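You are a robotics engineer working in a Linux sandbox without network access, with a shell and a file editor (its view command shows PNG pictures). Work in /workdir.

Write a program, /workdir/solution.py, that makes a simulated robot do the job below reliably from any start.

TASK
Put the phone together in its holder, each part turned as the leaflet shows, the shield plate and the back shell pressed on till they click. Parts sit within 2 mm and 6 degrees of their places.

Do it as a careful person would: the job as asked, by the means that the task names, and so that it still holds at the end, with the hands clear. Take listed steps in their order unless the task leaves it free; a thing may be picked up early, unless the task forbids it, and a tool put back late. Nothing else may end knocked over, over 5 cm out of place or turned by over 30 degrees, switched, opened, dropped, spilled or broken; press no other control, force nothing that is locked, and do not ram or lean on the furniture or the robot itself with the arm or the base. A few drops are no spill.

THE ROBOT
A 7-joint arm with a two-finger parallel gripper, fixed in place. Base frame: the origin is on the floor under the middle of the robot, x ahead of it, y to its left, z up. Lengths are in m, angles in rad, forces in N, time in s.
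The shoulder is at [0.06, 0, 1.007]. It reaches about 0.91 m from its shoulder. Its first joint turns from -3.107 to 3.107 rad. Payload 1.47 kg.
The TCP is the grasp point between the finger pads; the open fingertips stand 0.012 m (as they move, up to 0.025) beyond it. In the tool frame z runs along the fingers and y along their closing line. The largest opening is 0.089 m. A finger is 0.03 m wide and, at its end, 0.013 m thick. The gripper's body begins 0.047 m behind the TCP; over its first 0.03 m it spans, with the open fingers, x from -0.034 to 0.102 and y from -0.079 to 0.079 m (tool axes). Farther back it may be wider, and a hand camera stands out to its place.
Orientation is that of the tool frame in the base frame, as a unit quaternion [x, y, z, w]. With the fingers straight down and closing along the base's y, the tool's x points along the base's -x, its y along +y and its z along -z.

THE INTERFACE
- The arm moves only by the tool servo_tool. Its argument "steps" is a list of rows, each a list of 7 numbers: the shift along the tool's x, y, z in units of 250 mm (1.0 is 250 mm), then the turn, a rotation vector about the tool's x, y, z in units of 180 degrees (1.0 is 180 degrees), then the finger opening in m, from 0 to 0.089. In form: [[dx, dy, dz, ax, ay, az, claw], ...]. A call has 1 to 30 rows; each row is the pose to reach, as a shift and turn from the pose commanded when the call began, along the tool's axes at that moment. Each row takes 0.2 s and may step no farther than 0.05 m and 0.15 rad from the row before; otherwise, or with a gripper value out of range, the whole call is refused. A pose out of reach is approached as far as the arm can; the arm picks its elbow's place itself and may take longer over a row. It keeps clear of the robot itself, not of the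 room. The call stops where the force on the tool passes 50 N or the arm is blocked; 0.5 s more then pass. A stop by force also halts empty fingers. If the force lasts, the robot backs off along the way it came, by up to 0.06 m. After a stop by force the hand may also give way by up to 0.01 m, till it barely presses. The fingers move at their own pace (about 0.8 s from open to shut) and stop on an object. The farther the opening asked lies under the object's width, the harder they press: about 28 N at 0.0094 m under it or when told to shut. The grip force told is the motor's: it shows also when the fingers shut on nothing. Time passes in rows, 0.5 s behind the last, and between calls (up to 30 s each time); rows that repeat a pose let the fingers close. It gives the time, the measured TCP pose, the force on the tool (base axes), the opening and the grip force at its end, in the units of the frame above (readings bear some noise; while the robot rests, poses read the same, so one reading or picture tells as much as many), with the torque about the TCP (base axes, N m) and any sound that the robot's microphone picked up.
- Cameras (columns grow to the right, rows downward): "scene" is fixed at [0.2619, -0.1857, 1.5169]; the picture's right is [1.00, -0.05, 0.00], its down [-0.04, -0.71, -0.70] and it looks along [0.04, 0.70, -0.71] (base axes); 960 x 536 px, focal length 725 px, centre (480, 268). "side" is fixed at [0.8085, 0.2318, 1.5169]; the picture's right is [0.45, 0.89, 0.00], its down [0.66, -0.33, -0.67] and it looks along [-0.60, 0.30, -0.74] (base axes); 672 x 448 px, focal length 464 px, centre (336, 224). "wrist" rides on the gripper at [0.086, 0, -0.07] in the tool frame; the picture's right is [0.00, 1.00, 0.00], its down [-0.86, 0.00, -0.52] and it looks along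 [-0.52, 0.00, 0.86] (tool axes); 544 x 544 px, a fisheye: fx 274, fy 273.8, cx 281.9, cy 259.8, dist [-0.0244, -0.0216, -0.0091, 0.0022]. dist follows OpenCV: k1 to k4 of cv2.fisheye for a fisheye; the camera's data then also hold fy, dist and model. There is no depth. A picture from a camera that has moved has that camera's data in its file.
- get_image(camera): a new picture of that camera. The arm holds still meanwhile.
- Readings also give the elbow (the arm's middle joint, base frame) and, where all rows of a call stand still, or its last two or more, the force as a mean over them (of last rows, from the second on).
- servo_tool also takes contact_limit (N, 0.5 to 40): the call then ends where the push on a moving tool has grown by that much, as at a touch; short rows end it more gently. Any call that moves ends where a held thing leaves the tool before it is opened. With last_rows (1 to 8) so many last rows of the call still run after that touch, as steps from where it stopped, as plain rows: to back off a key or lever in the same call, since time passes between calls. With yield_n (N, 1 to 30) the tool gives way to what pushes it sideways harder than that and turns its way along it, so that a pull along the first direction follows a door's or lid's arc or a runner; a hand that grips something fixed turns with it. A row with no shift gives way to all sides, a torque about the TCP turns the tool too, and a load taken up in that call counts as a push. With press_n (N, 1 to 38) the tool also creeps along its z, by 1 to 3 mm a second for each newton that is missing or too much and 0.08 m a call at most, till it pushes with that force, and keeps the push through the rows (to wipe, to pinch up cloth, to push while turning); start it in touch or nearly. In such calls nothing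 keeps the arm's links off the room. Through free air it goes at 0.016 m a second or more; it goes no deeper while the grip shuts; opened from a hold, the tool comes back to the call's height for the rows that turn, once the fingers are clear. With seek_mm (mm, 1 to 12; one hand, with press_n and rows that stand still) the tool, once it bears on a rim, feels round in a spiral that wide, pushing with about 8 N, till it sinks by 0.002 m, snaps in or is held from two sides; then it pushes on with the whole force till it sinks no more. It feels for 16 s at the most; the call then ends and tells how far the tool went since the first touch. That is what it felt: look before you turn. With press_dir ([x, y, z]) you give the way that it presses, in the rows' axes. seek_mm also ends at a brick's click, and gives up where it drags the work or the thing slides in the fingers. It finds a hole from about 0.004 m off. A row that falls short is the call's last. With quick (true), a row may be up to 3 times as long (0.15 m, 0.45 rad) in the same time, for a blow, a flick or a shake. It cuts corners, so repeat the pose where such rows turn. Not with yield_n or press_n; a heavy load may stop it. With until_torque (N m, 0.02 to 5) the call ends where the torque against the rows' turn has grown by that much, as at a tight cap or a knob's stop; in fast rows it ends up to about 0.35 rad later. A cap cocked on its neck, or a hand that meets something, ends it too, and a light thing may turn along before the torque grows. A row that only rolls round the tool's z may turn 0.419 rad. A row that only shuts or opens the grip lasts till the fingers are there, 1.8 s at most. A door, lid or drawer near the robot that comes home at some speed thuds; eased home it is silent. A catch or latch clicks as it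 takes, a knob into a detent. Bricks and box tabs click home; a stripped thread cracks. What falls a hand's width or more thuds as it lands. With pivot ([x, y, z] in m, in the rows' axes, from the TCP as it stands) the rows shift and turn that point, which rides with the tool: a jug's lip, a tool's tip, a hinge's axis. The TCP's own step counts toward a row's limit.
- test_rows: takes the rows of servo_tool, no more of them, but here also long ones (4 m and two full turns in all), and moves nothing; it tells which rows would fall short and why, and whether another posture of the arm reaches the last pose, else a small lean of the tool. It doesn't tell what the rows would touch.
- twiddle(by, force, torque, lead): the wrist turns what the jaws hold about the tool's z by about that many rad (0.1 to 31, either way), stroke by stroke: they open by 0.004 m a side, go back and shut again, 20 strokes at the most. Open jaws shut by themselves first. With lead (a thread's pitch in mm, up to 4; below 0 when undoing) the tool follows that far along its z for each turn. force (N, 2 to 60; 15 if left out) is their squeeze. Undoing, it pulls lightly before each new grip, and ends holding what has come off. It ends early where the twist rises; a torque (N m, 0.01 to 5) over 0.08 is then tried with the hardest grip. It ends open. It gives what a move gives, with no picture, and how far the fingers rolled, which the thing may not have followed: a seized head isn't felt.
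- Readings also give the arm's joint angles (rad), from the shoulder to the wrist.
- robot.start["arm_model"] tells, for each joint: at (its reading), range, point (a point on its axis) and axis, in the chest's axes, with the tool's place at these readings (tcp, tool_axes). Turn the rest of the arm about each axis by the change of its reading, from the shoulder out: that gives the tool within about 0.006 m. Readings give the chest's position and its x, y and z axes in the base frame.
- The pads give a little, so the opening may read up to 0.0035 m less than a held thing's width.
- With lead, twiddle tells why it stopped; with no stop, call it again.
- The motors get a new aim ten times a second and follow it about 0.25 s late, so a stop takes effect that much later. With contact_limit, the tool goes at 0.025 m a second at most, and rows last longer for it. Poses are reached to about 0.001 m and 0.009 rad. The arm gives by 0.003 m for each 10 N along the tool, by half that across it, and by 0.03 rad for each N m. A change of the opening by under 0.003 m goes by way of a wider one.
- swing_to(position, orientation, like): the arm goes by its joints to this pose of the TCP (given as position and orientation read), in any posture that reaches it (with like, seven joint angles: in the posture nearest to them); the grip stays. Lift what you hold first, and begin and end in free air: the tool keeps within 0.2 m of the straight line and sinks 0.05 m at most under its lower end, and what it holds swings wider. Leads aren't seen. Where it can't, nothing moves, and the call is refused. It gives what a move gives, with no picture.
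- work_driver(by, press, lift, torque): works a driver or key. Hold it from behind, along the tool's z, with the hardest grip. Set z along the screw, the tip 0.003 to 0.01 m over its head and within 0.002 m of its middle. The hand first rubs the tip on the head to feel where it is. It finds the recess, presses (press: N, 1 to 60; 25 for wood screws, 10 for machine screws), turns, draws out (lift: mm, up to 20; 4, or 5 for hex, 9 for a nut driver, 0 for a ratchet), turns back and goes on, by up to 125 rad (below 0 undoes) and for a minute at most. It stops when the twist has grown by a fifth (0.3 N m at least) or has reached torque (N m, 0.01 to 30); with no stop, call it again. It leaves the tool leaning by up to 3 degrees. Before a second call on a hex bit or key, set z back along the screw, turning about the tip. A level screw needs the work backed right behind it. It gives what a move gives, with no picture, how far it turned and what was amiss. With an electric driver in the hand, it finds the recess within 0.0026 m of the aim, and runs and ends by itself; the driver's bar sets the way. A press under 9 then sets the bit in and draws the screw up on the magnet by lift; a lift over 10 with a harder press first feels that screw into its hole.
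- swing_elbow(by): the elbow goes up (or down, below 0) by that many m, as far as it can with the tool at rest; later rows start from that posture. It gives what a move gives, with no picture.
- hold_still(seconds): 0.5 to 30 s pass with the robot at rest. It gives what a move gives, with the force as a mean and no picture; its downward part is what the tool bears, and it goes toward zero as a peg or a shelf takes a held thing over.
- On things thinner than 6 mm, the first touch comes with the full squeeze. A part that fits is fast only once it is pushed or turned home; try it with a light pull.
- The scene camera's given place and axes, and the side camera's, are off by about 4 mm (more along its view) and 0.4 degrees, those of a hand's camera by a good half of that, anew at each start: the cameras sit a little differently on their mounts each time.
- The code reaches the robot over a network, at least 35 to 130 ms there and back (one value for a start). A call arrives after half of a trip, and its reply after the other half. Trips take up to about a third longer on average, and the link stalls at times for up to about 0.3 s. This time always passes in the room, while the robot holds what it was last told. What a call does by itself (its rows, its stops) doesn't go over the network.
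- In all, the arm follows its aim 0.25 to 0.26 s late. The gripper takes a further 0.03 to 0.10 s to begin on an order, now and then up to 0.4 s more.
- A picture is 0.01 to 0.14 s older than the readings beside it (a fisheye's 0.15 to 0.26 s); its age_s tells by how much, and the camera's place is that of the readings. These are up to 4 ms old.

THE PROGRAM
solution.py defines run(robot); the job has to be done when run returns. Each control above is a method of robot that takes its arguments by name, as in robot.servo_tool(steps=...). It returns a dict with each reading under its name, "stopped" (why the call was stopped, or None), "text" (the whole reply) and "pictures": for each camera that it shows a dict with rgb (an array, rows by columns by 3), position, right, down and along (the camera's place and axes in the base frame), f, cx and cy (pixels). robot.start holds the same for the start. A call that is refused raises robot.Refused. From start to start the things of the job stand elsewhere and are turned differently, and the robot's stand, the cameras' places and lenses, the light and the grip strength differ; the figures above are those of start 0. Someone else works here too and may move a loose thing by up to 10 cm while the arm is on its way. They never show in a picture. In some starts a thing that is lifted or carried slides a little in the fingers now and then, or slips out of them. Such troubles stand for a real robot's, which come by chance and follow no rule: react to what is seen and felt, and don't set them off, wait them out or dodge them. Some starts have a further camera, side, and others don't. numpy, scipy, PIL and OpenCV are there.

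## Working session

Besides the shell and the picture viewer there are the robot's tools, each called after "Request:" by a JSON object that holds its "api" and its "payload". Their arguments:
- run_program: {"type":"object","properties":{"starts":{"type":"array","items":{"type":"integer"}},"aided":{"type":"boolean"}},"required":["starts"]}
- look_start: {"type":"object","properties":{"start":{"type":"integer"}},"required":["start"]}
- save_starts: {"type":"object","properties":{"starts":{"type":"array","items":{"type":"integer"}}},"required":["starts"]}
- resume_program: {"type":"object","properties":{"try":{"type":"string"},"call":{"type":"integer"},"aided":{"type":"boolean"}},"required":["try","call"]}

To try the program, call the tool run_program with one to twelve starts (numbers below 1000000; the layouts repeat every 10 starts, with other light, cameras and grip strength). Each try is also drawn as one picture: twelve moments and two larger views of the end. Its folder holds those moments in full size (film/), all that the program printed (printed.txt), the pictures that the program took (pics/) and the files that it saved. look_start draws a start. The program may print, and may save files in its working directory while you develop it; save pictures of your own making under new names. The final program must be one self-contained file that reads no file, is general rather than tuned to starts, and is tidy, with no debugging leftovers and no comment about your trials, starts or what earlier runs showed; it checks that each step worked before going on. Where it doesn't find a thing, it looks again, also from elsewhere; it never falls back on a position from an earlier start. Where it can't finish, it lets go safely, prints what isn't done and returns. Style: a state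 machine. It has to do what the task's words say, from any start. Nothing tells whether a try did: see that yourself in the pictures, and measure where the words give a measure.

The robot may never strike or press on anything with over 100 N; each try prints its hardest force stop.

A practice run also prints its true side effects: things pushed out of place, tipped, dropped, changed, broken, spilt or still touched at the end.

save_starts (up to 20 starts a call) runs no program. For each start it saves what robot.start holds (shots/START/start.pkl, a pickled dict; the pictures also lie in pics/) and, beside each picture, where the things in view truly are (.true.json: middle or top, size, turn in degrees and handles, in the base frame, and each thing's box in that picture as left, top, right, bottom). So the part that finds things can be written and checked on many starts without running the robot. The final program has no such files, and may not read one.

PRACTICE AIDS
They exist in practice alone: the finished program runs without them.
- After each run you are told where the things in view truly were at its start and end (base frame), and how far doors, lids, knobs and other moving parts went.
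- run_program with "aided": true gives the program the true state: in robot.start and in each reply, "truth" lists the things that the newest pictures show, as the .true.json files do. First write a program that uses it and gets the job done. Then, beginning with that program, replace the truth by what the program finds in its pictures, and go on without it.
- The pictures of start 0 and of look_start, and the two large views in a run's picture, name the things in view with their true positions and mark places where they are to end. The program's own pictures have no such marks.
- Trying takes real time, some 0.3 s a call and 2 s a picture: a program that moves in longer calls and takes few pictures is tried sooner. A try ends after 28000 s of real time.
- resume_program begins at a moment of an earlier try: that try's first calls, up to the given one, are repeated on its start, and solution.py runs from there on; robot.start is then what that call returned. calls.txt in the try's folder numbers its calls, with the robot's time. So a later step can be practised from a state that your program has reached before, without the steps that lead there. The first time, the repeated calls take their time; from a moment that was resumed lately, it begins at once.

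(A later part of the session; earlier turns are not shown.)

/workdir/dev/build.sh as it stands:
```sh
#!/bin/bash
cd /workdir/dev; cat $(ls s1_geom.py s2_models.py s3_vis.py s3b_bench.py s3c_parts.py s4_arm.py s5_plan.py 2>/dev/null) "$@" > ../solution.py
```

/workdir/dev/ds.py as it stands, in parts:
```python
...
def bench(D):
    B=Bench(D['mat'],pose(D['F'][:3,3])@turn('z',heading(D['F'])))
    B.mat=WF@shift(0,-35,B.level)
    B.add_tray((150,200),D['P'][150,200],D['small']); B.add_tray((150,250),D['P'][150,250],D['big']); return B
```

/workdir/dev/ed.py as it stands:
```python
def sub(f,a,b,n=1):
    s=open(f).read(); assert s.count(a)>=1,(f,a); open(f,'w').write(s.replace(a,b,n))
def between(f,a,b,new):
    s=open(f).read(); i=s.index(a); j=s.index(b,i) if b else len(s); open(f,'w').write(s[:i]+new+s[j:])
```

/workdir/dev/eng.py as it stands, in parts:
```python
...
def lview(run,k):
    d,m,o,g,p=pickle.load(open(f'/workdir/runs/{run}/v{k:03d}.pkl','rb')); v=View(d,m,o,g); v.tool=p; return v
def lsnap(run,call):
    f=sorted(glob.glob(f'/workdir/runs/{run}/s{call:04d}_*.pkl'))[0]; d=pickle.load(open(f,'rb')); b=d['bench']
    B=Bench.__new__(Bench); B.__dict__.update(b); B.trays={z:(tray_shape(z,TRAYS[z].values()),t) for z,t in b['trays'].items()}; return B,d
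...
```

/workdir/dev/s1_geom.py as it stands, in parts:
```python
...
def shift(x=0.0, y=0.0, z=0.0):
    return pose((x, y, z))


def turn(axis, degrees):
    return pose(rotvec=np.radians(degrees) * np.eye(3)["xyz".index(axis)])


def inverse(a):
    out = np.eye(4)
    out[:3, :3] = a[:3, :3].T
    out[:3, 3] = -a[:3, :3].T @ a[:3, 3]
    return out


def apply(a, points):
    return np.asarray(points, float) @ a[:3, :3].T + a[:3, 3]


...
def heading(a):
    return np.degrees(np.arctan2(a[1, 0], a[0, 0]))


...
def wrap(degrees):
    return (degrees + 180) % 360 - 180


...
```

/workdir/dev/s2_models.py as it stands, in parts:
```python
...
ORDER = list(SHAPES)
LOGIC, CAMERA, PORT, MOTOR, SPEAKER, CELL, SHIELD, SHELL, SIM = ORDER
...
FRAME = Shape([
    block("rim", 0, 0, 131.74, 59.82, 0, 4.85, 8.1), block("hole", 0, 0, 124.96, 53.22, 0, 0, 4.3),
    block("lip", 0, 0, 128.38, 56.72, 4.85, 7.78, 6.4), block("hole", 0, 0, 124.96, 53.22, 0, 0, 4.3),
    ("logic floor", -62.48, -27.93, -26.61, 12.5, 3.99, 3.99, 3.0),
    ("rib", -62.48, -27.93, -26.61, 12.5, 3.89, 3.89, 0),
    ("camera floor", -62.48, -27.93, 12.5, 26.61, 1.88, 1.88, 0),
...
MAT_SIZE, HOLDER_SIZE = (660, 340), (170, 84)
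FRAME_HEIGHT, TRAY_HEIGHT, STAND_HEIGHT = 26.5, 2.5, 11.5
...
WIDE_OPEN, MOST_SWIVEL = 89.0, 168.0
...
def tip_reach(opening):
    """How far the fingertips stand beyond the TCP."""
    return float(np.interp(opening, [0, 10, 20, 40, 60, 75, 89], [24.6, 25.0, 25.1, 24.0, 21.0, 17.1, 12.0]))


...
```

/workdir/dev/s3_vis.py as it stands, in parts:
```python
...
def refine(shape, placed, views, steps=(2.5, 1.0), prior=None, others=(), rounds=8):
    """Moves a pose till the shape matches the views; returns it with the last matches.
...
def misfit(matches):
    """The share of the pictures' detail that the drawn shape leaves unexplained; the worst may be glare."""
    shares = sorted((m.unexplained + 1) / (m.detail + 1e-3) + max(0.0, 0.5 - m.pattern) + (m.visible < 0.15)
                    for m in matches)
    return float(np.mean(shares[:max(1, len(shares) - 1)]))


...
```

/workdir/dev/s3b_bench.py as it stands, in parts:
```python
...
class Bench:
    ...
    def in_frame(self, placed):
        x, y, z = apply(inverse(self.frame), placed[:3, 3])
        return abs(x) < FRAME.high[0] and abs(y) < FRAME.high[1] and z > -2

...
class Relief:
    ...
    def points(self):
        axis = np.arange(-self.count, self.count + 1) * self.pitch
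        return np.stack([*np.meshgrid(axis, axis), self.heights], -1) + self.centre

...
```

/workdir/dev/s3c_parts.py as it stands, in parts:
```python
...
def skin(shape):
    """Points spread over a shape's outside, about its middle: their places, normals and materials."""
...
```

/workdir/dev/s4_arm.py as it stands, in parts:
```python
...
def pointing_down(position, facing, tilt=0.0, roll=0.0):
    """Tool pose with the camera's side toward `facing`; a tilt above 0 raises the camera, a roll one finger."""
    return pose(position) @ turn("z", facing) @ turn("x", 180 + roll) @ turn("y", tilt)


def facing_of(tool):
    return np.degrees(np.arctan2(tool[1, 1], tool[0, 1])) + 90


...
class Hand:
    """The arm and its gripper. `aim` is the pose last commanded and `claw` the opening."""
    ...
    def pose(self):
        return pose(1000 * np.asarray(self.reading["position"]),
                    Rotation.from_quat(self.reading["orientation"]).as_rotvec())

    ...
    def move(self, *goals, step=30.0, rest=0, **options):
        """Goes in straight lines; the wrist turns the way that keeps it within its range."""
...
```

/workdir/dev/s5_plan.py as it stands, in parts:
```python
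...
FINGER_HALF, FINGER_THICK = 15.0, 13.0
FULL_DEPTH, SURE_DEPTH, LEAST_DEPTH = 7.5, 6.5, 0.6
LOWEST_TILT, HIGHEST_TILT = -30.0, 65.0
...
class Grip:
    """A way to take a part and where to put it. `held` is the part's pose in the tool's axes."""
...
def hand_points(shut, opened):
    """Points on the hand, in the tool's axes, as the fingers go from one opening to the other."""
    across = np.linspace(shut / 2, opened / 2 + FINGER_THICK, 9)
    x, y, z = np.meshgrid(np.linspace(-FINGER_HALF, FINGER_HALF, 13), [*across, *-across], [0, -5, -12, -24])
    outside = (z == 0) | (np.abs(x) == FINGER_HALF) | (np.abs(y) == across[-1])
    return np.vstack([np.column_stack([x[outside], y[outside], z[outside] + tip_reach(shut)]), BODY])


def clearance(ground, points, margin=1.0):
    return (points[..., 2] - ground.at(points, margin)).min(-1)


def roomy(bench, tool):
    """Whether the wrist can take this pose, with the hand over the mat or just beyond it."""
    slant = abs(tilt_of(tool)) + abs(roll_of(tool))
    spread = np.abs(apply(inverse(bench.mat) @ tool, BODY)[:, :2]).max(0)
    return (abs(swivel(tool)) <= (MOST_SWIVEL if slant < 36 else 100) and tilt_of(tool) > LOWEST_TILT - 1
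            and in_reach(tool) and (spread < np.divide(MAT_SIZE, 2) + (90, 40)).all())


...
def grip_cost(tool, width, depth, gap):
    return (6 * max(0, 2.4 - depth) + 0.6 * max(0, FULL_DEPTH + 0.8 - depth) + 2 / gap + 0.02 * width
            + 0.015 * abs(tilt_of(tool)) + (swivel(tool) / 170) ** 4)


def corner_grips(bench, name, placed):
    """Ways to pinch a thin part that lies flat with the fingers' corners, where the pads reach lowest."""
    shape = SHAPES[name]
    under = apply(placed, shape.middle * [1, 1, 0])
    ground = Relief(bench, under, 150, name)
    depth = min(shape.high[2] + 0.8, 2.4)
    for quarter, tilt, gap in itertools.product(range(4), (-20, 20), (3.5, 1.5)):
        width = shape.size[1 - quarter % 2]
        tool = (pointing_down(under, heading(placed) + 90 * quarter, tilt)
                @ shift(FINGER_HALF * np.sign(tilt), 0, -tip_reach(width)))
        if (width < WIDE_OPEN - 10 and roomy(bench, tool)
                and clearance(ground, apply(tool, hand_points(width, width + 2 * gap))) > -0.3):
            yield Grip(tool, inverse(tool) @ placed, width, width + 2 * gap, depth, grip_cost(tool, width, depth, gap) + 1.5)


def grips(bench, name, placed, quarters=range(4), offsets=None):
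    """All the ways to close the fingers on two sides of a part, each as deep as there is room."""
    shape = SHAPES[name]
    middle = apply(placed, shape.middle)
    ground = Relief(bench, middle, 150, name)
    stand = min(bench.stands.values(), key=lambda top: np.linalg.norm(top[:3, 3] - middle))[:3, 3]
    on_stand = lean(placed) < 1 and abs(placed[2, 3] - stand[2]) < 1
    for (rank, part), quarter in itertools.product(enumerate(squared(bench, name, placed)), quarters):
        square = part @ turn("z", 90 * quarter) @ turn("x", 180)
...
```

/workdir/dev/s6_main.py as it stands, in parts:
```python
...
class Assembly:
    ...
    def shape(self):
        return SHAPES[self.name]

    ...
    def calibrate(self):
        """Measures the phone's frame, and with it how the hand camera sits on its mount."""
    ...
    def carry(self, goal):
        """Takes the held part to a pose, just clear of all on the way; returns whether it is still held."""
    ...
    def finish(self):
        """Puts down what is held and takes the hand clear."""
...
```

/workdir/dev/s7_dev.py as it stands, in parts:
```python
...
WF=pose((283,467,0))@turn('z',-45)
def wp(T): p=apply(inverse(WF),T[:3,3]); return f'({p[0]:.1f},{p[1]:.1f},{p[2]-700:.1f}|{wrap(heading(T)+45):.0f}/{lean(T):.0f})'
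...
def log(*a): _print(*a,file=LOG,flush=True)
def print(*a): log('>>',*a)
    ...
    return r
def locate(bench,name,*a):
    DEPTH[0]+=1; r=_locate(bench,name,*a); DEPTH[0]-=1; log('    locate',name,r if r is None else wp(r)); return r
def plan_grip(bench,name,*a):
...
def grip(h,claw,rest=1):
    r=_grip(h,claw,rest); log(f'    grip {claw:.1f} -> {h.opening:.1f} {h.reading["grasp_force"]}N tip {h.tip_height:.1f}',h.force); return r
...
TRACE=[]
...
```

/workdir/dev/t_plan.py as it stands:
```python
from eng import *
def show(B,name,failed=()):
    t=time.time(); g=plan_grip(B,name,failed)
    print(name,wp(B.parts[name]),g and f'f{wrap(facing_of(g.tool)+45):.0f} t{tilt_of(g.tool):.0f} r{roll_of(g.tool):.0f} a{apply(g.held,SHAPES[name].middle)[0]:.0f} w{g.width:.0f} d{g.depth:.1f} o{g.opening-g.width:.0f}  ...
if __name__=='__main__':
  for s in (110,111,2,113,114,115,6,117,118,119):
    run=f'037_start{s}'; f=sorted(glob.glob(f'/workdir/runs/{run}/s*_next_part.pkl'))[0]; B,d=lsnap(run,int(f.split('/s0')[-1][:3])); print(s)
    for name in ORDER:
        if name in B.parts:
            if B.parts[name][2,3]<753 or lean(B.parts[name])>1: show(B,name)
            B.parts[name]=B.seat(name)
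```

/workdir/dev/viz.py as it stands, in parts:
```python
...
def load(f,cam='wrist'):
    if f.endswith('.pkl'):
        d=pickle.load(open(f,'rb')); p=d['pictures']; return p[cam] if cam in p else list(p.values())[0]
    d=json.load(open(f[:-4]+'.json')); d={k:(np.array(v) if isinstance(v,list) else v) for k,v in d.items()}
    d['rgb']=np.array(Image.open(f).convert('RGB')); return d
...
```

```bash
cd /workdir/dev; sed -i 's/def locate(bench,name,\*a):/def locate(bench,name,*a,**k):/; s/r=_locate(bench,name,\*a);/r=_locate(bench,name,*a,**k);/' s7_dev.py; for s in 124 127 129 121 122; do echo == $s; sed -n '/^next_part sim/,/^insert/p' ../runs/042_start$s/log.txt | grep -E "plan|grip|STOP|fit|locate|push|lost" | cut -c1-130 | head -28; done; tail -9 ../runs/042_start126/log.txt | head -1; grep -A3 "^next_part loud" ../runs/042_start126/log.txt
```

```text
== 124
    fit 2 (-212.4,-73.1,44.6|-4/3) q0.19 [-0.14 -0.06  0.2  -2.42  0.63 -0.02]
    plan f86 t20 r-0 a-15 d2.4 o7 > (-164.0,-100.9,53.4|0/0)
    fit 1 (-212.5,-73.2,44.4|-4/0) q0.19 [-0.11 -0.1   0.   -0.03 -0.   -0.17]
    push True (-211.8,-67.5,73.9|86/160) 749.0 [ 0.3 -2.   5.5]
    grip 13.7 -> 14.9 2.0N tip 749.0 [ 0.7 -2.5  6.5]
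    grip 20.9 -> 20.5 0.1N tip 748.9 [ 0.9 -0.7  0.9]
    fit 2 (-212.9,-73.2,44.8|-4/2) q0.18 [-0.51 -0.13  0.4  -2.21  0.67 -0.13]
    plan f86 t-20 r-0 a15 d2.4 o7 > (-164.0,-100.9,53.4|0/0)
    fit 1 (-213.0,-73.9,44.4|-4/0) q0.33 [-0.01 -0.7   0.02 -0.13  0.   -0.25]
    push True (-213.1,-79.1,73.6|86/160) 748.7 [-1.2 -2.4  6.4]
    grip 13.7 -> 14.8 3.1N tip 748.6 [ 0.2 -0.2  5.5]
lost sim carrier call 569 pic 97 t914
    fit 2 (-162.2,-105.6,52.3|0/1) q0.89 [ 1.07 -2.64 -1.08  0.53  0.33  0.65]
    placed = locate(bench, name, views, centre, 45, lenient=False)
TypeError: locate() got an unexpected keyword argument 'lenient'
== 127
    fit 2 (-205.7,-83.7,45.4|-18/2) q0.17 [-0.03 -0.22  0.74 -1.73  0.84  0.03]
    plan f72 t20 r-0 a-15 d2.4 o7 > (-165.0,-99.8,53.7|0/0)
    fit 1 (-205.7,-83.9,44.7|-17/0) q0.17 [ 0.12 -0.18  0.   -0.02  0.    0.17]
    push True (-203.6,-77.8,73.7|72/160) 748.8 [1.7 0.9 4.4]
    grip 13.7 -> 14.6 2.3N tip 748.8 [ 0.7 -0.1  6.7]
    grip 20.6 -> 20.2 0.0N tip 748.8 [1.2 0.6 0. ]
    fit 2 (-205.3,-83.9,45.2|-17/2) q0.16 [ 0.42 -0.05  0.52 -1.52  0.14  0.1 ]
    plan f73 t-20 r-0 a15 d2.4 o7 > (-165.0,-99.8,53.7|0/0)
    fit 1 (-205.7,-84.8,44.7|-18/0) q0.37 [-0.06 -0.95  0.02 -0.14 -0.   -0.04]
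    push True (-207.5,-90.2,73.8|72/160) 748.9 [ 0.1 -4.2  8.2]
    grip 13.7 -> 14.9 1.8N tip 748.8 [ 1.1 -3.1  7.2]
    grip 20.9 -> 20.6 0.1N tip 748.8 [-0.3 -0.1  0.7]
    fit 2 (-205.3,-84.2,44.8|-18/3) q0.18 [ 0.13 -0.29  0.17 -2.56 -0.61 -0.08]
    plan f162 t20 r-0 a-15 d2.4 o7 > (-165.0,-99.8,53.7|0/0)
    fit 1 (-205.0,-84.1,44.7|-17/0) q0.18 [ 0.28  0.09  0.   -0.   -0.    0.6 ]
    push True (-211.1,-82.0,73.1|163/160) 748.8 [-1.9 -2.7  6.6]
    grip 24.0 -> 26.5 4.3N tip 748.9 [ 0.9 -2.1  6.3]
    STOP stopped in row 5: the force on the tool changed by as much as was asked; the commanded pose now lies on the row's line, a
    grip 32.0 -> 32.0 0.0N tip 758.8 [-0.2 -0.5  0.7]
    fit 2 (-164.5,-100.1,53.8|1/1) q0.18 [ 0.47 -0.3   0.09 -0.29 -0.67  0.8 ]
    plan f91 t0 r-0 a22 d10.3 o7 > (-45.9,-18.1,70.2|0/0)
    fit 1 (-164.4,-99.8,53.7|1/0) q0.22 [ 0.06  0.28  0.01 -0.03  0.   -0.11]
    grip 8.7 -> 16.9 19.2N tip 745.6 [ 0.1 -0.2 -0.5]
    fit 1 (-164.5,-99.9,53.7|-0/1) q0.32 [ 0.37  0.23  0.05 -0.58  0.06 -0.98]
== 129
    fit 2 (-210.0,-87.9,45.3|21/2) q0.16 [-0.15 -0.1   0.7  -1.69  0.41 -0.17]
    plan f111 t20 r-0 a-15 d2.4 o7 > (-165.0,-100.3,53.6|0/0)
    fit 1 (-210.0,-87.6,44.6|21/0) q0.21 [ 0.12  0.29  0.   -0.01  0.   -0.04]
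    push True (-211.6,-82.5,73.9|111/159) 749.0 [ 1.3 -1.7  4.5]
    grip 13.7 -> 15.0 2.4N tip 748.9 [ 0.1 -0.8  5.4]
    grip 21.0 -> 20.8 0.1N tip 748.9 [-0.8 -0.5  0.4]
    fit 2 (-210.1,-88.1,45.2|21/2) q0.16 [-0.15 -0.11  0.58 -2.35 -0.21 -0.03]
    plan f111 t-20 r-0 a15 d2.4 o7 > (-165.0,-100.3,53.6|0/0)
    fit 1 (-210.0,-88.9,44.6|21/0) q0.26 [-0.15 -0.83  0.01 -0.1   0.   -0.16]
    push True (-208.0,-93.6,73.8|111/160) 748.9 [0.2 0.4 2.6]
    STOP stopped in row 4: the held thing left the tool; the commanded pose is now the measured one (-209.9,-94.5,73.9|111/160) [ 
    grip 13.7 -> 14.8 2.8N tip 748.9 [ 0.4 -0.2  1.2]
    grip 20.8 -> 20.3 0.0N tip 748.8 [-0.5 -0.9  0.6]
    fit 2 (-212.4,-89.6,45.1|21/2) q0.17 [-2.65 -0.63  0.47 -2.19 -0.34 -0.2 ]
    plan f-159 t20 r-0 a-15 d2.4 o7 > (-165.0,-100.3,53.6|0/0)
    fit 1 (-212.1,-89.8,44.6|21/0) q0.19 [ 0.13 -0.32  0.   -0.    0.    0.6 ]
    push True (-217.8,-91.4,73.4|-159/160) 749.0 [-1.4  1.   4.5]
    grip 24.0 -> 26.1 4.6N tip 748.9 [-0.4 -3.   7.5]
    STOP stopped in row 2: the held thing left the tool; the commanded pose is now the measured one (-216.9,-91.1,88.3|-159/160) [
lost sim carrier call 589 pic 96 t900
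    fit 2 (-213.7,-91.3,44.9|21/2) q0.16 [-2.42 -1.31  0.24 -2.1   0.21  0.12]
    plan f-159 t-20 r-0 a15 d2.4 o7 > (-165.0,-100.3,53.6|0/0)
    fit 1 (-213.3,-91.3,44.6|22/0) q0.18 [ 0.4  -0.15  0.   -0.02  0.01  1.02]
    push True (-208.2,-89.4,73.3|-159/160) 748.9 [-1.1  1.6  2.8]
    grip 24.0 -> 25.9 6.2N tip 748.9 [ 0.  -0.7  3.5]
    grip 32.0 -> 31.3 0.0N tip 758.6 [ 0.6  0.6 -0.2]
    fit 2 (-164.8,-100.2,54.1|1/0) q0.17 [ 0.22  0.09  0.46 -0.1  -0.14  0.35]
    plan f91 t0 r-0 a22 d10.3 o7 > (-45.9,-18.5,70.1|0/0)
== 121
    fit 3 (-154.8,-95.7,49.9|7/39) q0.23 [ 0.12 -0.15  0.17  0.17  0.75  0.22]
    plan f10 t-5 r-3 a-2 d7.5 o7 > (-165.1,-99.2,53.3|0/0)
    fit 1 (-154.7,-95.5,49.6|8/39) q0.18 [ 0.26  0.12 -0.13 -0.09  0.04  0.24]
    grip 19.0 -> 27.1 21.4N tip 747.6 [0.2 1.3 3.4]
    STOP stopped in row 5: the force on the tool changed by as much as was asked; the commanded pose now lies on the row's line, a
    grip 32.1 -> 32.0 0.2N tip 749.5 [0.2 0.9 2.3]
    fit 2 (-165.3,-99.3,54.0|-1/0) q0.16 [-0.15 -0.04  0.63 -0.   -0.01 -0.81]
    plan f89 t0 r-0 a22 d10.3 o7 > (-45.7,-18.2,69.9|0/0)
    fit 1 (-164.9,-99.5,53.4|-1/0) q0.18 [ 0.33 -0.19  0.01 -0.02  0.   -0.01]
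    grip 8.7 -> 17.1 20.8N tip 745.1 [-0.3 -0.2  0.9]
    fit 1 (-165.0,-99.6,53.4|-1/1) q0.29 [ 0.38 -0.28  0.05 -0.72  0.03 -0.55]
== 122
    fit 2 (-215.0,-104.7,45.3|-2/1) q0.17 [-0.25 -0.05  0.96 -1.46  0.07  0.1 ]
    plan f88 t20 r-0 a-15 d2.4 o7 > (-165.0,-100.1,53.4|0/0)
    fit 1 (-214.9,-104.9,44.4|-2/0) q0.23 [ 0.11 -0.21  0.   -0.01  0.   -0.31]
    push True (-214.3,-98.8,73.6|88/160) 748.7 [ 1.8 -0.4  5.7]
    grip 13.7 -> 14.9 3.6N tip 748.7 [-0.1  1.1  5.6]
    STOP stopped in row 5: the force on the tool changed by as much as was asked; the commanded pose now lies on the row's line, a
    grip 21.7 -> 21.9 0.1N tip 758.6 [ 0.2  0.7 -0.5]
    fit 2 (-164.9,-100.3,53.4|0/1) q0.25 [ 0.07 -0.22 -0.   -0.4  -0.87 -0.04]
    plan f90 t0 r-0 a22 d10.3 o7 > (-45.9,-18.4,69.9|0/0)
    fit 1 (-165.1,-100.1,53.4|0/0) q0.22 [-0.12  0.28  0.01 -0.03  0.   -0.13]
    grip 8.7 -> 17.2 21.2N tip 745.4 [0.5 0.9 3.5]
    fit 1 (-164.5,-100.1,53.4|2/1) q0.31 [-0.27  0.28  0.04 -1.02 -0.03  1.68]
         ~~~~~^^
next_part loudspeaker call 237 pic 50 t422
inspect loudspeaker call 237 pic 50 t422
    fit 3 (-183.7,34.8,46.6|9/20) q2.21 [-2.42 -0.7  -1.75 -4.17  8.82  4.13]
Traceback (most recent call last):
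```

```bash
cd /workdir/dev; export OMP_NUM_THREADS=1; cat > e4.py <<'E'
from ed import *
between('s5_plan.py','''    depth = min(shape.high[2] + 0.8, 2.4)''','''def grips(bench''','''    points = skin(shape)[0]
    for quarter, tilt, gap in itertools.product(range(4), (-20, 20), (3.5, 1.5)):
        along, across = points[:, quarter % 2], points[:, 1 - quarter % 2]
        width = float(np.ptp(across[np.abs(along) < 1]))
        tool = (pointing_down(under, heading(placed) + 90 * quarter, tilt)
                @ shift(FINGER_HALF * np.sign(tilt), 0, -tip_reach(width)))
        if (width < WIDE_OPEN - 10 and roomy(bench, tool)
                and clearance(ground, apply(tool, hand_points(width, width + 2 * gap))) > -0.3):
            yield Grip(tool, inverse(tool) @ placed, width, width + 2 * gap, CORNER_DEPTH,
                       grip_cost(tool, width, CORNER_DEPTH, gap) + 1)


''')
sub('s5_plan.py','FULL_DEPTH, SURE_DEPTH, LEAST_DEPTH = 7.5, 6.5, 0.6','FULL_DEPTH, SURE_DEPTH, CORNER_DEPTH, LEAST_DEPTH = 7.5, 6.5, 1.7, 0.6')
E
python3 e4.py; cat > t_plan2.py <<'E'
from t_plan import *
for s in range(120,130):
    run=f'042_start{s}'; f=sorted(glob.glob(f'/workdir/runs/{run}/s*_next_part.pkl'))[0]; B,d=lsnap(run,int(f.split('/s0')[-1][:3]))
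    k0=3; out=[]
    for k0 in ([3,10] if s==121 else [3]):
        views=[lview(run,k) for k in range(k0,k0+7)]
        for v in views: v.mount=d['hand']['mount']
        F,m,ms=calibrate(FRAME,B.frame,views,(1.0,)); out.append(round(misfit(ms),2))
    print(s,out,wp(F),end=' ')
    for name in ORDER[:-1]: B.parts.pop(name,None)
    show(B,SIM)
B.parts={}
for name in (LOGIC,PORT,SHIELD,SPEAKER):
    B.parts={name:WF@shift(0,-110,B.level)}; show(B,name)
E
python3 t_plan2.py; cat > x5.py <<'E'
import random
def hook(A):
    R=random.Random(); done=set(); carry=A.carry; travel=Hand.travel; finish=A.finish
    def dropping(goal):
        h=A.hand
        if A.name in done or not A.bench.in_frame(A.grip.target): return carry(goal)
        done.add(A.name); f=R.uniform(0.05,1.0)
        def tr(goal,height,**o):
            over=[shift(z=max(height-t[2,3],0))@t for t in (h.aim,goal)]
            h.move(over[0],step=12); a,b=over; mid=a.copy(); mid[:3,3]+=f*(b[:3,3]-a[:3,3]); mid=pointing_down(mid[:3,3],facing_of(a)+f*wrap(facing_of(b)-facing_of(a)))
            h.move(mid); h.grip(h.opening+4,2); TRACE.append(f'<DROP{f:.1f}>'); log('DROP',f,wp(h.pose@A.grip.held)); return False
        h.travel=tr; r=carry(goal); del h.travel; return r
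    A.carry=dropping
    def skip():
        if not A.left or A.grip is not None: return finish()
        TRACE.append('<<FAIL>>'); A.left.pop(0); return A.next_part
    skip.__name__='finish'; A.finish=skip
E
./build.sh s6_main.py s7_dev.py x5.py
```

```text
120 [0.49] (0.1,-0.3,68.2|0/0) sim carrier (-182.3,-110.8,44.2|2/0) f92 t0 r-0 a16 w17 d2.0 o7 c9.9> (-164.5,-100.2,53.2|0/0) 0.5s
121 [0.44, 0.42] (0.1,-0.3,68.4|0/0) sim carrier (-155.1,-95.6,49.8|7/39) f9 t-5 r-3 a-2 w27 d7.2 o7 c2.2> (-165.1,-99.2,53.3|0/0) 2.1s
122 [0.47] (-0.1,-0.4,68.4|0/0) sim carrier (-214.7,-104.7,44.4|-2/0) f88 t0 r-0 a0 w17 d2.0 o7 c7.1> (-165.0,-100.1,53.4|0/0) 0.5s
123 [0.48] (0.3,-0.3,68.3|-0/0) sim carrier (-164.7,-101.0,53.3|-0/0) f90 t0 r-0 a22 w17 d10.3 o7 c6.9> (-45.5,-18.1,69.8|-0/0) 0.1s
124 [0.44] (0.0,-0.4,68.4|0/0) sim carrier (-212.3,-73.1,44.4|-4/0) f86 t0 r-0 a0 w17 d2.0 o7 c7.1> (-164.0,-100.9,53.4|0/0) 0.5s
125 [0.43] (0.1,-0.3,68.7|-0/0) sim carrier (-165.2,-100.6,53.7|-0/0) f90 t0 r-0 a22 w17 d10.3 o7 c6.9> (-45.7,-18.0,70.2|-0/0) 0.1s
126 [0.43] (0.1,-0.4,68.7|0/0) sim carrier (-212.5,-74.9,44.7|-7/0) f83 t0 r-0 a0 w17 d2.0 o7 c7.1> (-164.1,-101.0,53.7|0/0) 0.4s
127 [0.43] (-0.2,-0.1,68.7|0/0) sim carrier (-205.6,-83.5,44.7|-18/0) f72 t0 r-0 a0 w17 d2.0 o7 c7.1> (-165.0,-99.8,53.7|0/0) 0.5s
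128 [0.49] (-0.1,-0.4,67.7|0/0) sim carrier (-183.1,-96.0,43.7|18/0) f-162 t20 r-0 a-15 w27 d1.7 o7 c10.6> (-164.5,-100.3,52.7|0/0) 0.5s
129 [0.47] (-0.2,-0.5,68.6|0/0) sim carrier (-209.9,-87.8,44.6|21/0) f111 t0 r-0 a0 w17 d2.0 o7 c7.1> (-165.0,-100.3,53.6|0/0) 0.6s
logic board (-0.0,-110.0,42.1|0/0) f90 t0 r-0 a0 w34 d1.9 o7 c8.1> (-250.6,39.4,53.6|0/0) 1.1s
port board (-0.0,-110.0,42.1|0/0) f90 t0 r-0 a0 w20 d1.6 o7 c9.5> (-250.3,-33.6,53.6|0/0) 0.9s
shield plate (-0.0,-110.0,42.1|0/0) f-180 t20 r-0 a-15 w52 d1.7 o7 c11.1> (205.7,-32.5,53.6|0/0) 0.7s
loudspeaker (-0.0,-110.0,42.1|0/0) f90 t0 r-0 a0 w20 d2.4 o7 c4.5> (-165.3,-33.3,53.6|0/0) 0.9s
```

```bash
cd /workdir/dev; export OMP_NUM_THREADS=1; cat > t_cal.py <<'E'
from eng import *
from multiprocessing import Pool
def one(run):
    f=sorted(glob.glob(f'/workdir/runs/{run}/s*_calibrate.pkl'))[0]; d=pickle.load(open(f,'rb'))
    rough=d['plates'][HOLDER_SIZE]@shift(z=FRAME_HEIGHT); views=[lview(run,k) for k in range(3,10)]
    both=[refine(FRAME,g,views[1::2],(8,4,2),(g,[10,10,5,1e-4,1e-4,0.1])) for g in (rough,rough@turn('z',180))]
    F=min(both,key=lambda f:misfit(f[1]))[0]; F,m,ms=calibrate(FRAME,F,views)
    return f'{run} {wp(rough)} '+' '.join(f'{wp(b[0])} {misfit(b[1]):.2f}' for b in both)+f' -> {wp(F)} {misfit(ms):.2f}'
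if __name__=='__main__':
    runs=[r.split('/')[-1] for p in sys.argv[1:] for r in sorted(glob.glob(f'/workdir/runs/{p}_start*'))]
    for r in Pool(4).map(one,runs): print(r)
E
nproc; python3 t_cal.py 042 037
```

```text
1
042_start120 (2.1,-2.1,61.5|-180/0) (1.0,-3.1,64.3|180/0) 0.83 (0.4,-2.9,64.0|0/0) 0.68 -> (0.1,-0.3,68.2|0/0) 0.49
042_start121 (0.0,4.2,66.5|-180/0) (-0.4,2.6,72.2|-180/0) 0.88 (-3.3,3.2,67.6|-0/0) 0.56 -> (-1.2,2.2,65.5|1/0) 0.82
042_start122 (2.8,1.4,61.5|-180/0) (-0.7,0.5,66.9|180/0) 0.87 (1.7,1.3,64.4|0/0) 0.74 -> (-0.1,-0.4,68.4|0/0) 0.47
042_start123 (-0.0,0.0,71.5|-180/0) (-0.6,0.3,70.1|180/0) 0.83 (-0.8,0.6,70.5|-0/0) 0.67 -> (0.3,-0.3,68.3|-0/0) 0.48
042_start124 (-0.0,0.0,76.5|-180/0) (0.1,-0.4,71.0|-180/0) 0.74 (0.1,-0.3,71.6|0/0) 0.53 -> (0.0,-0.4,68.4|0/0) 0.44
042_start125 (2.1,-2.1,71.5|-180/0) (-0.1,-1.0,68.5|-180/0) 0.90 (0.9,0.2,67.5|0/0) 0.71 -> (0.1,-0.3,68.7|-0/0) 0.43
042_start126 (2.1,-2.1,71.5|-180/0) (0.1,-1.3,67.2|-180/0) 0.76 (-1.0,-1.1,66.3|0/0) 0.52 -> (0.1,-0.4,68.7|0/0) 0.42
042_start127 (-0.0,0.0,71.5|-180/0) (-0.7,-0.1,69.4|-180/0) 0.68 (-0.3,-0.1,69.9|0/0) 0.43 -> (-0.2,-0.1,68.7|0/0) 0.43
042_start128 (-4.2,0.0,66.5|-180/0) (-4.4,-0.8,64.7|180/0) 1.00 (-3.9,1.1,64.3|0/0) 0.82 -> (-0.1,-0.4,67.7|0/0) 0.49
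042_start129 (-0.0,0.0,66.5|-180/0) (-1.1,-0.8,66.8|180/0) 0.68 (-0.5,-0.7,67.1|0/0) 0.43 -> (-0.2,-0.5,68.6|0/0) 0.47
037_start110 (1.4,1.4,61.5|-180/0) (-0.3,-0.2,68.3|-180/0) 0.78 (0.4,-0.4,67.9|0/0) 0.53 -> (0.0,-0.4,68.8|0/0) 0.47
037_start111 (2.1,-2.1,76.5|-180/0) (-0.3,-1.9,73.9|-180/0) 0.86 (1.1,-0.5,69.2|-0/0) 0.61 -> (-0.1,-0.1,69.1|-0/0) 0.44
037_start113 (-0.7,-0.7,66.5|-180/0) (-1.0,-3.2,64.9|180/0) 0.83 (-0.3,-3.2,64.0|0/0) 0.75 -> (0.0,-0.3,68.6|0/0) 0.44
037_start114 (-1.4,0.0,66.5|-180/0) (-1.1,-0.6,66.4|-180/0) 0.68 (-0.2,-0.5,66.8|0/0) 0.43 -> (-0.0,-0.6,68.6|0/0) 0.44
037_start115 (0.7,-0.7,61.5|-180/0) (-0.4,-1.0,67.0|180/0) 0.73 (-0.3,-1.0,67.2|0/0) 0.50 -> (-0.1,-0.2,68.5|0/0) 0.47
037_start117 (-1.4,-1.4,71.5|-180/0) (-2.2,-1.9,67.2|-180/0) 0.85 (-1.8,-0.5,64.3|0/0) 0.56 -> (-0.1,-0.5,68.5|0/0) 0.41
037_start118 (2.1,-2.1,71.5|-180/0) (0.5,-0.5,69.4|-180/0) 0.78 (1.8,-0.3,70.1|1/0) 0.58 -> (-0.1,-0.4,68.9|0/0) 0.44
037_start119 (-0.0,0.0,76.5|-180/0) (-1.8,0.1,72.2|180/0) 0.80 (-0.0,-0.2,70.1|-0/0) 0.67 -> (-0.2,-0.3,68.5|0/0) 0.41
037_start2 (-0.0,-4.2,71.5|-180/0) (-0.7,-2.9,72.3|-180/0) 0.99 (3.5,0.1,65.5|0/0) 0.67 -> (-0.1,-0.5,68.7|0/0) 0.44
037_start6 (3.5,-0.7,61.5|-180/0) (0.5,-1.3,67.6|-180/0) 0.82 (2.2,-0.9,68.4|1/0) 0.60 -> (-0.1,-0.6,68.6|0/0) 0.49
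```

Request:
{"api": "run_program", "payload": {"starts": [131,132,135,137]}}

```text
start 131: the program ran to its end; ended at 1776 s after 1125 calls; force stops 0; side effects: none; picture: runs/043_start131/film.png
truly, at the start (base frame, m): logic board middle [0.132, 0.666, 0.755], turned -43.0 degrees; camera block middle [0.123, 0.597, 0.748], turned -43.0 degrees; port board middle [0.082, 0.62, 0.755], turned -45.0 degrees; coin motor middle [0.083, 0.562, 0.747], turned -69.0 degrees; small loudspeaker middle [0.143, 0.56, 0.755], turned -45.0 degrees; pouch cell middle [0.337, 0.235, 0.756], turned -44.0 degrees; sim carrier middle [0.106, 0.509, 0.751], turned -37.0 degrees; shield plate middle [0.411, 0.298, 0.755], turned -56.0 degrees; back shell middle [0.471, 0.366, 0.756], turned -45.0 degrees; empty phone frame middle [0.283, 0.467, 0.772], turned -45.0 degrees; leaflet middle [0.457, 0.656, 0.873], turned -47.0 degrees
truly, at the end (base frame, m): logic board middle [0.246, 0.494, 0.774], turned -45.0 degrees; camera block middle [0.266, 0.512, 0.774], turned -45.0 degrees; port board middle [0.314, 0.425, 0.772], turned -46.0 degrees; small loudspeaker middle [0.314, 0.425, 0.774], turned -45.0 degrees; pouch cell middle [0.287, 0.463, 0.773], turned -45.0 degrees; sim carrier middle [0.238, 0.487, 0.771], turned -45.0 degrees; shield plate middle [0.283, 0.467, 0.776], turned -45.0 degrees; back shell middle [0.283, 0.467, 0.776], turned -45.0 degrees; empty phone frame middle [0.283, 0.467, 0.772], turned -45.0 degrees; leaflet middle [0.457, 0.656, 0.873], turned -47.0 degrees
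<find_bench><calibrate><survey>|log:ipl<DROP0.5><lost>ipsipli|cam:ipsipl<DROP0.5><lost>ipsipli|por:ipl<DROP0.6><lost>ip<shove>ipsipli|coi:ipsipl<DROP0.9><lost>ip<shove>ip<shove>ip<shove>ip<shove>ip<shove>ip<back_off>iplini|lou:ipl<DROP0.2><lost>ipsipli|pou:ipl<DROP0.7><lost>ipsipli|shi:ipl<DROP0.3><lost>ipsiplin*Si|bac:ipl<DROP0.9><lost>iplini|sim:ip<back_off>ips<lost>ip<insert><DROP0.2><lost>ipsip<insert><push_home>|Non:<finish> OK [] cpu 174

start 132: the program ran to its end; ended at 2044 s after 1223 calls; force stops 0; side effects: none; picture: runs/043_start132/film.png
truly, at the start (base frame, m): logic board middle [0.134, 0.672, 0.755], turned -45.0 degrees; camera block middle [0.131, 0.603, 0.748], turned -73.0 degrees; port board middle [0.082, 0.62, 0.755], turned -45.0 degrees; coin motor middle [0.094, 0.578, 0.747], turned -44.0 degrees; small loudspeaker middle [0.143, 0.56, 0.755], turned -45.0 degrees; pouch cell middle [0.346, 0.234, 0.756], turned -48.0 degrees; sim carrier middle [0.057, 0.545, 0.746], turned -47.0 degrees; shield plate middle [0.403, 0.307, 0.755], turned -53.0 degrees; back shell middle [0.473, 0.359, 0.756], turned -45.0 degrees; empty phone frame middle [0.283, 0.467, 0.772], turned -45.0 degrees
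truly, at the end (base frame, m): logic board middle [0.246, 0.494, 0.774], turned -45.0 degrees; camera block middle [0.266, 0.513, 0.774], turned -45.0 degrees; port board middle [0.315, 0.425, 0.772], turned -45.0 degrees; small loudspeaker middle [0.315, 0.425, 0.774], turned -45.0 degrees; pouch cell middle [0.288, 0.462, 0.773], turned -45.0 degrees; sim carrier middle [0.237, 0.487, 0.771], turned -45.0 degrees; shield plate middle [0.283, 0.467, 0.776], turned -45.0 degrees; back shell middle [0.283, 0.467, 0.776], turned -45.0 degrees; empty phone frame middle [0.283, 0.467, 0.772], turned -45.0 degrees; leaflet middle [0.396, 0.708, 0.873], turned -47.0 degrees
<find_bench><calibrate><survey>|log:ipl<DROP0.3><lost>ipsipli|cam:ipsipl<DROP0.7><lost>ipi<search>i<search><search><search><search><search><search>ipsipsipli|por:ipl<DROP0.3><lost>ip<shove>ip<shove>ipsipsipli|coi:ipsipl<DROP0.2><lost>ipsipli|lou:ipl<DROP0.3><lost>ips<lost>ips<lost>ipsipli|pou:ipl<DROP0.5><lost>ipsipli|shi:ipl<DROP0.3><lost>ipsiplin*Si|bac:ipl<DROP0.9><lost>iplin*Si|sim:ipsip<insert><DROP0.3><lost>ipsip<insert><push_home>|Non:<finish> OK [] cpu 238

start 135: the program ran to its end; ended at 2107 s after 1412 calls; force stops 0; side effects: none; picture: runs/043_start135/film.png
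truly, at the start (base frame, m): logic board middle [0.144, 0.661, 0.754], turned -44.0 degrees; camera block middle [0.175, 0.59, 0.748], turned -39.0 degrees; port board middle [0.081, 0.618, 0.755], turned -40.0 degrees; coin motor middle [0.077, 0.559, 0.747], turned -68.0 degrees; small loudspeaker middle [0.133, 0.57, 0.751], turned -45.0 degrees; pouch cell middle [0.341, 0.236, 0.756], turned -45.0 degrees; sim carrier middle [0.095, 0.512, 0.755], turned -45.0 degrees; shield plate middle [0.402, 0.294, 0.755], turned -42.0 degrees; back shell middle [0.469, 0.37, 0.756], turned -46.0 degrees; empty phone frame middle [0.283, 0.467, 0.772], turned -45.0 degrees
truly, at the end (base frame, m): logic board middle [0.246, 0.494, 0.774], turned -45.0 degrees; camera block middle [0.266, 0.513, 0.774], turned -45.0 degrees; port board middle [0.126, 0.615, 0.746], turned -49.0 degrees; coin motor middle [0.334, 0.444, 0.774], turned -125.0 degrees; small loudspeaker middle [0.315, 0.425, 0.772], turned -45.0 degrees; pouch cell middle [0.288, 0.462, 0.773], turned -45.0 degrees; sim carrier middle [0.238, 0.487, 0.771], turned -45.0 degrees; shield plate middle [0.283, 0.467, 0.776], turned -45.0 degrees; back shell middle [0.283, 0.467, 0.776], turned -45.0 degrees; empty phone frame middle [0.283, 0.467, 0.772], turned -45.0 degrees; leaflet middle [0.487, 0.664, 0.873], turned -37.0 degrees
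<find_bench><calibrate><survey>|log:ipsipl<DROP0.2><lost>ipsipli|cam:ipsipl<DROP0.5><lost>ipsipli|por:ipl<DROP0.2><lost>ip<back_off>ip<back_off>ip<back_off>ip<back_off>ips<lost>ip<back_off>ip<back_off>ip<back_off>ip<shove>ip<back_off>ip<back_off>ip<back_off>ip<back_off>ip<back_off>ip<back_off>i<<FAIL>>|coi:ipsipl<DROP0.5><lost>ipsipli|lou:ipsipl<DROP0.4><lost>ip<back_off>ips<lost>ipsipli|pou:ipl<DROP0.2><lost>ipsipli|shi:ipl<DROP0.1><lost>iplin*Si|bac:ipl<DROP0.4><lost>i<search>ipsiplin*Si|sim:ip<insert><DROP0.6><lost>ipsip<insert><push_home>|Non:<finish> OK [] cpu 203

start 137: the program ran to its end; ended at 3308 s after 1786 calls; force stops 0; side effects: none; picture: runs/043_start137/film.png
truly, at the start (base frame, m): logic board middle [0.125, 0.664, 0.755], turned -39.0 degrees; camera block middle [0.161, 0.627, 0.748], turned -42.0 degrees; port board middle [0.082, 0.62, 0.755], turned -45.0 degrees; coin motor middle [0.046, 0.575, 0.747], turned -52.0 degrees; small loudspeaker middle [0.144, 0.56, 0.755], turned -41.0 degrees; pouch cell middle [0.341, 0.236, 0.756], turned -45.0 degrees; sim carrier middle [0.078, 0.553, 0.746], turned -63.0 degrees; shield plate middle [0.401, 0.299, 0.755], turned -38.0 degrees; back shell middle [0.471, 0.366, 0.756], turned -45.0 degrees; empty phone frame middle [0.283, 0.467, 0.772], turned -45.0 degrees
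truly, at the end (base frame, m): logic board middle [0.245, 0.494, 0.774], turned -45.0 degrees; camera block middle [0.265, 0.513, 0.774], turned -45.0 degrees; port board middle [0.314, 0.426, 0.772], turned -45.0 degrees; small loudspeaker middle [0.314, 0.426, 0.774], turned -45.0 degrees; pouch cell middle [0.287, 0.462, 0.775], turned -45.0 degrees; sim carrier middle [0.133, 0.442, 0.743], turned -45.0 degrees; shield plate middle [0.357, 0.308, 0.751], turned -45.0 degrees; back shell middle [0.282, 0.467, 0.778], turned -45.0 degrees; empty phone frame middle [0.282, 0.467, 0.772], turned -45.0 degrees; leaflet middle [0.417, 0.695, 0.873], turned -52.0 degrees
<find_bench><calibrate><survey>|log:ipl<DROP0.5><lost>ipsipli|cam:ipsipl<DROP0.9><lost>ipli|por:ipl<DROP0.2><lost>ip<back_off>ipsipli|coi:ipsipl<DROP0.9><lost>ip<shove>ip<shove>ip<shove>ip<shove>ip<shove>ip<shove>ip<<FAIL>>|lou:ipl<DROP0.5><lost>ipli|pou:ipl<DROP0.4><lost>ipsiplinininipl<lost>inininip<back_off>inininip<back_off>inininip<back_off>inininip<shove>ini<<FAIL>>|shi:ip<shove>ip<shove>ip<shove>ip<shove>ip<shove>ip<shove>ip<<FAIL>>|bac:ipl<DROP0.7><lost>ipsiplin*Pin*S*Pin*S*Piplin*Pin*Pin*S*Piplin*Pin*Pin*S*Piplin*S*Pin*Pin*S*Piplin*S*Pin*Pin*Piplin*Pi<<FAIL>>|sim:ipsip<insert><DROP0.6><lost>ip<shove>ip<shove>ip<shove>ip<shove>ip<shove>ip<shove>ip<<FAIL>>|Non:<finish> OK [] cpu 335
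```

```bash
cd /workdir/runs; sed -n '/^next_part port/,/^next_part coin/p' 043_start135/log.txt | sed -n '/DROP/,$p' | grep -E "DROP|plan|grip.*->|STOP|locate|push|lost|fit [23]" | cut -c1-120 | head -34; echo; sed -n '/^next_part coin/,/^next_part loud/p' 043_start137/log.txt | sed -n '/DROP/,$p' | grep -E "DROP|plan|rub|STOP|locate|push|lost|fit [23]|^shove" | cut -c1-120 | head -24
```

```text
DROP 0.1547242535552209 (-203.1,-30.6,89.2|5/0)
lost port board call 308 pic 56 t502
    fit 2 (-203.4,-31.0,44.4|2/1) q0.31 [-0.28 -0.41 -0.11  0.23  1.19 -2.93]
    plan f-178 t20 r-0 a-15 d1.7 o7 > (-249.5,-33.3,53.5|0/0)
    push False (-209.4,-31.5,72.8|-178/160) 748.9 [-0.6 -0.5  1.7]
    grip 30.9 -> 38.4 26.2N tip 749.1 [ 0.7 -1.   4.2]
    grip 44.4 -> 44.6 0.1N tip 749.9 [0.2 0.6 0. ]
    fit 2 (-203.1,-31.2,44.5|2/1) q0.26 [ 0.22 -0.19 -0.09  0.67  1.01 -0.02]
    plan f-178 t-20 r-0 a15 d1.7 o7 > (-249.5,-33.3,53.5|0/0)
    push True (-197.4,-31.4,72.6|-178/160) 748.8 [-0.9 -1.8  4.2]
    grip 30.9 -> 37.9 26.2N tip 748.9 [-0.1 -0.2  3.6]
    grip 43.9 -> 43.5 0.1N tip 749.1 [0.5 0.1 2.4]
    fit 2 (-203.0,-30.4,44.5|2/2) q0.29 [ 0.17  0.76 -0.07  1.11  1.45  0.04]
    plan f2 t20 r-0 a-15 d1.7 o7 > (-249.5,-33.3,53.5|0/0)
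    push False (-197.5,-30.2,72.6|2/160) 748.8 [-0.5 -1.3  1.9]
    grip 30.9 -> 38.0 26.1N tip 748.9 [0.8 1.4 3.6]
    grip 44.0 -> 43.7 0.0N tip 748.9 [0.7 1.2 2.7]
    fit 2 (-203.3,-30.0,44.4|2/0) q0.30 [-0.36  0.48 -0.11  0.31 -0.26 -0.04]
    plan f2 t-20 r-0 a15 d1.7 o7 > (-249.5,-33.3,53.5|0/0)
    push True (-209.2,-30.3,72.6|2/160) 748.9 [-1.7 -0.6  2.4]
    grip 30.9 -> 38.3 26.3N tip 748.9 [-1.1 -0.9  4.8]
    grip 44.3 -> 44.3 0.1N tip 749.5 [ 0.   0.  -0.8]
    fit 2 (-202.7,-29.0,44.4|2/0) q0.31 [ 0.67  0.94 -0.18  0.14 -0.09  0.02]
    plan f-178 t0 r-0 a-2 d0.8 o7 > (-249.5,-33.3,53.5|0/0)
    push True (-204.9,-29.1,68.4|-178/180) 745.2 [ 1.8 -0.8  2.2]
    grip 35.0 -> 35.4 5.0N tip 746.6 [-0.6 -0.8  6.4]
    STOP stopped in row 2: the held thing left the tool; the commanded pose is now the measured one (-205.1,-29.6,78.5|-
lost port board call 403 pic 71 t652
    fit 2 (-203.4,-27.0,44.5|2/1) q0.27 [-1.39  2.42 -0.09  0.82  0.59  0.26]
    plan f2 t0 r-0 a2 d0.8 o7 > (-249.5,-33.3,53.5|0/0)
    push True (-205.3,-26.9,68.5|2/180) 745.3 [-1.  -1.2  3.8]
    STOP stopped in row 4: the held thing left the tool; the commanded pose is now the measured one (-205.8,-26.0,71.1|2
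    grip 35.0 -> 35.2 0.1N tip 746.8 [0.2 0.  0.4]
    grip 41.2 -> 41.5 0.1N tip 747.3 [-0.4  0.  -1.1]

DROP 0.9419487434037954 (34.9,10.3,88.6|-0/0)
lost coin motor call 384 pic 69 t617
    fit 2 (34.9,9.8,70.2|13/3) q0.56 [-0.03 -0.53 -0.   -2.16 -2.68 13.26]
    plan None
shove coin motor call 391 pic 71 t628
    rub 2.5 True (24.7,-5.3,98.6|90/180) 774.0 [-0.2  0.5  2.6]
    rub 2.5 True (18.2,6.6,98.6|90/180) 774.0 [0.  0.  2.1]
    fit 2 (28.9,20.3,70.3|52/3) q0.66 [ 0.05 -1.92  0.04  3.86 -1.59 39.14]
    locate coin motor (28.0,20.2,74.2|-117/165)
    plan None
shove coin motor call 407 pic 73 t667
    rub 2.5 True (28.0,9.2,99.8|-180/180) 775.2 [-0.2 -1.   4.3]
    rub 2.5 True (42.7,7.6,99.8|180/180) 775.2 [-0.2 -0.2  0.7]
    fit 3 (43.6,16.5,75.1|-84/145) q0.63 [  1.76  -2.92  -0.42  16.87 -11.99 -30.37]
    locate coin motor (28.5,20.7,74.8|-93/169)
    plan None
shove coin motor call 426 pic 76 t711
    rub 2.5 True (28.7,9.2,99.8|180/180) 775.2 [ 0.8 -0.7  2.6]
    rub 2.5 True (41.8,8.1,99.8|180/180) 775.2 [-0.4 -0.1  2.7]
    fit 3 (45.0,17.5,74.3|-102/150) q0.57 [  2.06  -2.69   0.85 -10.5   16.93   9.72]
    locate coin motor (28.4,20.4,74.9|-1/173)
    plan None
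shove coin motor call 446 pic 79 t756
    rub 2.5 True (28.5,8.8,99.6|-180/180) 775.0 [-0.6 -1.1  5.3]
```

```bash
cd /workdir/runs; sed -n '/^next_part shield/,/^next_part back/p' 043_start137/log.txt | grep -E "DROP|plan|rub|STOP|locate|push|lost|fit [23]|^shove" | cut -c1-120 | head -9; echo; sed -n '/^next_part sim/,$p' 043_start137/log.txt | sed -n '/DROP/,$p' | grep -E "DROP|plan|rub|STOP|locate|push|lost|fit [23]|^shove" | cut -c1-120 | head -10; echo;  sed -n '/^next_part coin/,/^next_part loud/p' 043_start131/log.txt | sed -n '/DROP/,$p' | grep -E "DROP|plan|rub|STOP|locate|push|lost|fit [23]|^shove" | cut -c1-120 | head -34
```

```text
    fit 2 (203.4,-36.1,51.8|7/2) q1.15 [ 1.16 -1.19 -1.35  1.72 -1.26 -0.14]
    locate shield plate (205.3,-44.2,54.0|-1/20)
    plan None
shove shield plate call 986 pic 162 t1776
    rub 2.5 True (205.6,-44.8,80.5|90/180) 755.9 [0.6 0.  0.6]
    rub 2.5 True (195.0,-53.6,79.4|90/180) 754.8 [1.5 0.2 3. ]
    fit 3 (197.3,-50.0,52.1|-1/16) q0.39 [ 2.95  2.13 -2.77 -3.78  0.06  0.46]
    plan None
shove shield plate call 1006 pic 165 t1825

DROP 0.6349938364214321 (-89.1,-70.1,92.0|0/1)
lost sim carrier call 1657 pic 258 t3046
    fit 2 (-86.9,-69.3,38.3|-4/8) q1.40 [ 2.12  0.73 -3.36 -7.98 -2.13 -4.02]
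    locate sim carrier (-88.5,-123.5,43.0|1/178)
    plan None
shove sim carrier call 1664 pic 260 t3058
    rub 2.5 True (-88.2,-123.3,69.1|90/180) 744.5 [-0.8  1.   2.3]
    rub 2.5 True (-88.1,-123.3,69.1|90/180) 744.5 [-0.5  0.2  2.8]
    fit 3 (-88.2,-123.9,42.9|1/177) q0.17 [ 0.28  0.42  0.11  0.25 -1.14  0.12]
    plan None

DROP 0.9327301574871605 (32.4,8.2,90.4|0/0)
lost coin motor call 400 pic 71 t659
    fit 2 (32.7,8.2,71.3|-3/5) q0.41 [ 0.31  0.06  0.46 -5.12  0.03 -2.85]
    plan None
shove coin motor call 407 pic 73 t670
    rub 2.5 True (33.1,1.0,99.7|-180/180) 775.1 [ 0.9 -0.7  1.9]
    rub 2.5 True (46.0,8.5,100.0|-180/180) 775.4 [ 0.  -1.3  3. ]
    fit 3 (44.1,16.8,71.3|3/13) q1.27 [-0.92  1.71  0.18 -0.3  11.19  6.63]
    locate coin motor (32.6,8.7,70.9|156/3)
    plan None
shove coin motor call 427 pic 76 t716
    rub 2.5 True (19.5,-7.2,98.0|90/180) 773.4 [-1.2  0.7  2.7]
    rub 2.5 True (24.0,6.0,98.6|90/180) 774.0 [-0.3  0.3  2.7]
    fit 2 (35.3,20.4,71.6|132/5) q0.27 [  0.52   2.12   0.51  -6.21   2.49 -24.  ]
    plan None
shove coin motor call 443 pic 78 t755
    rub 2.5 True (30.3,8.8,99.7|180/180) 775.1 [ 0.3 -0.8  2.8]
    rub 2.5 True (44.5,8.0,99.8|180/180) 775.2 [0.  0.4 3.1]
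    fit 2 (54.4,16.8,71.0|150/23) q1.29 [-5.29 -2.03 -0.97 -3.38 19.08 19.3 ]
    locate coin motor (34.8,20.2,71.3|24/3)
    plan None
shove coin motor call 459 pic 80 t793
    rub 2.5 True (37.1,9.1,99.9|180/180) 775.3 [ 0.6 -0.8  3.8]
    rub 2.5 True (46.2,-1.8,99.7|180/180) 775.1 [0.3 2.1 2.6]
    fit 2 (42.2,11.0,68.1|40/58) q0.54 [-0.99  2.1  -3.14 29.83 49.61  0.32]
    locate coin motor (35.2,19.6,70.9|-31/3)
    plan None
shove coin motor call 475 pic 82 t831
    rub 2.5 True (24.2,6.6,98.5|90/180) 773.9 [ 1.5 -0.1  3.7]
    rub 2.5 True (23.7,-7.7,98.6|90/180) 774.0 [-0.8 -0.1  2.4]
    fit 2 (34.2,5.6,71.4|-21/5) q0.40 [-0.41 -0.31  0.49 -3.23 -0.79  9.59]
    plan f20 t-10 r-5 a16 d1.0 o3 > (51.9,19.1,72.1|0/0)
    push False (21.8,3.1,100.2|19/169) 775.2 [-0.3 -0.1 -0.4]
    fit 3 (34.8,2.9,71.4|4/5) q0.30 [ 1.55 -2.2  -0.24  5.46 -2.15 25.7 ]
```

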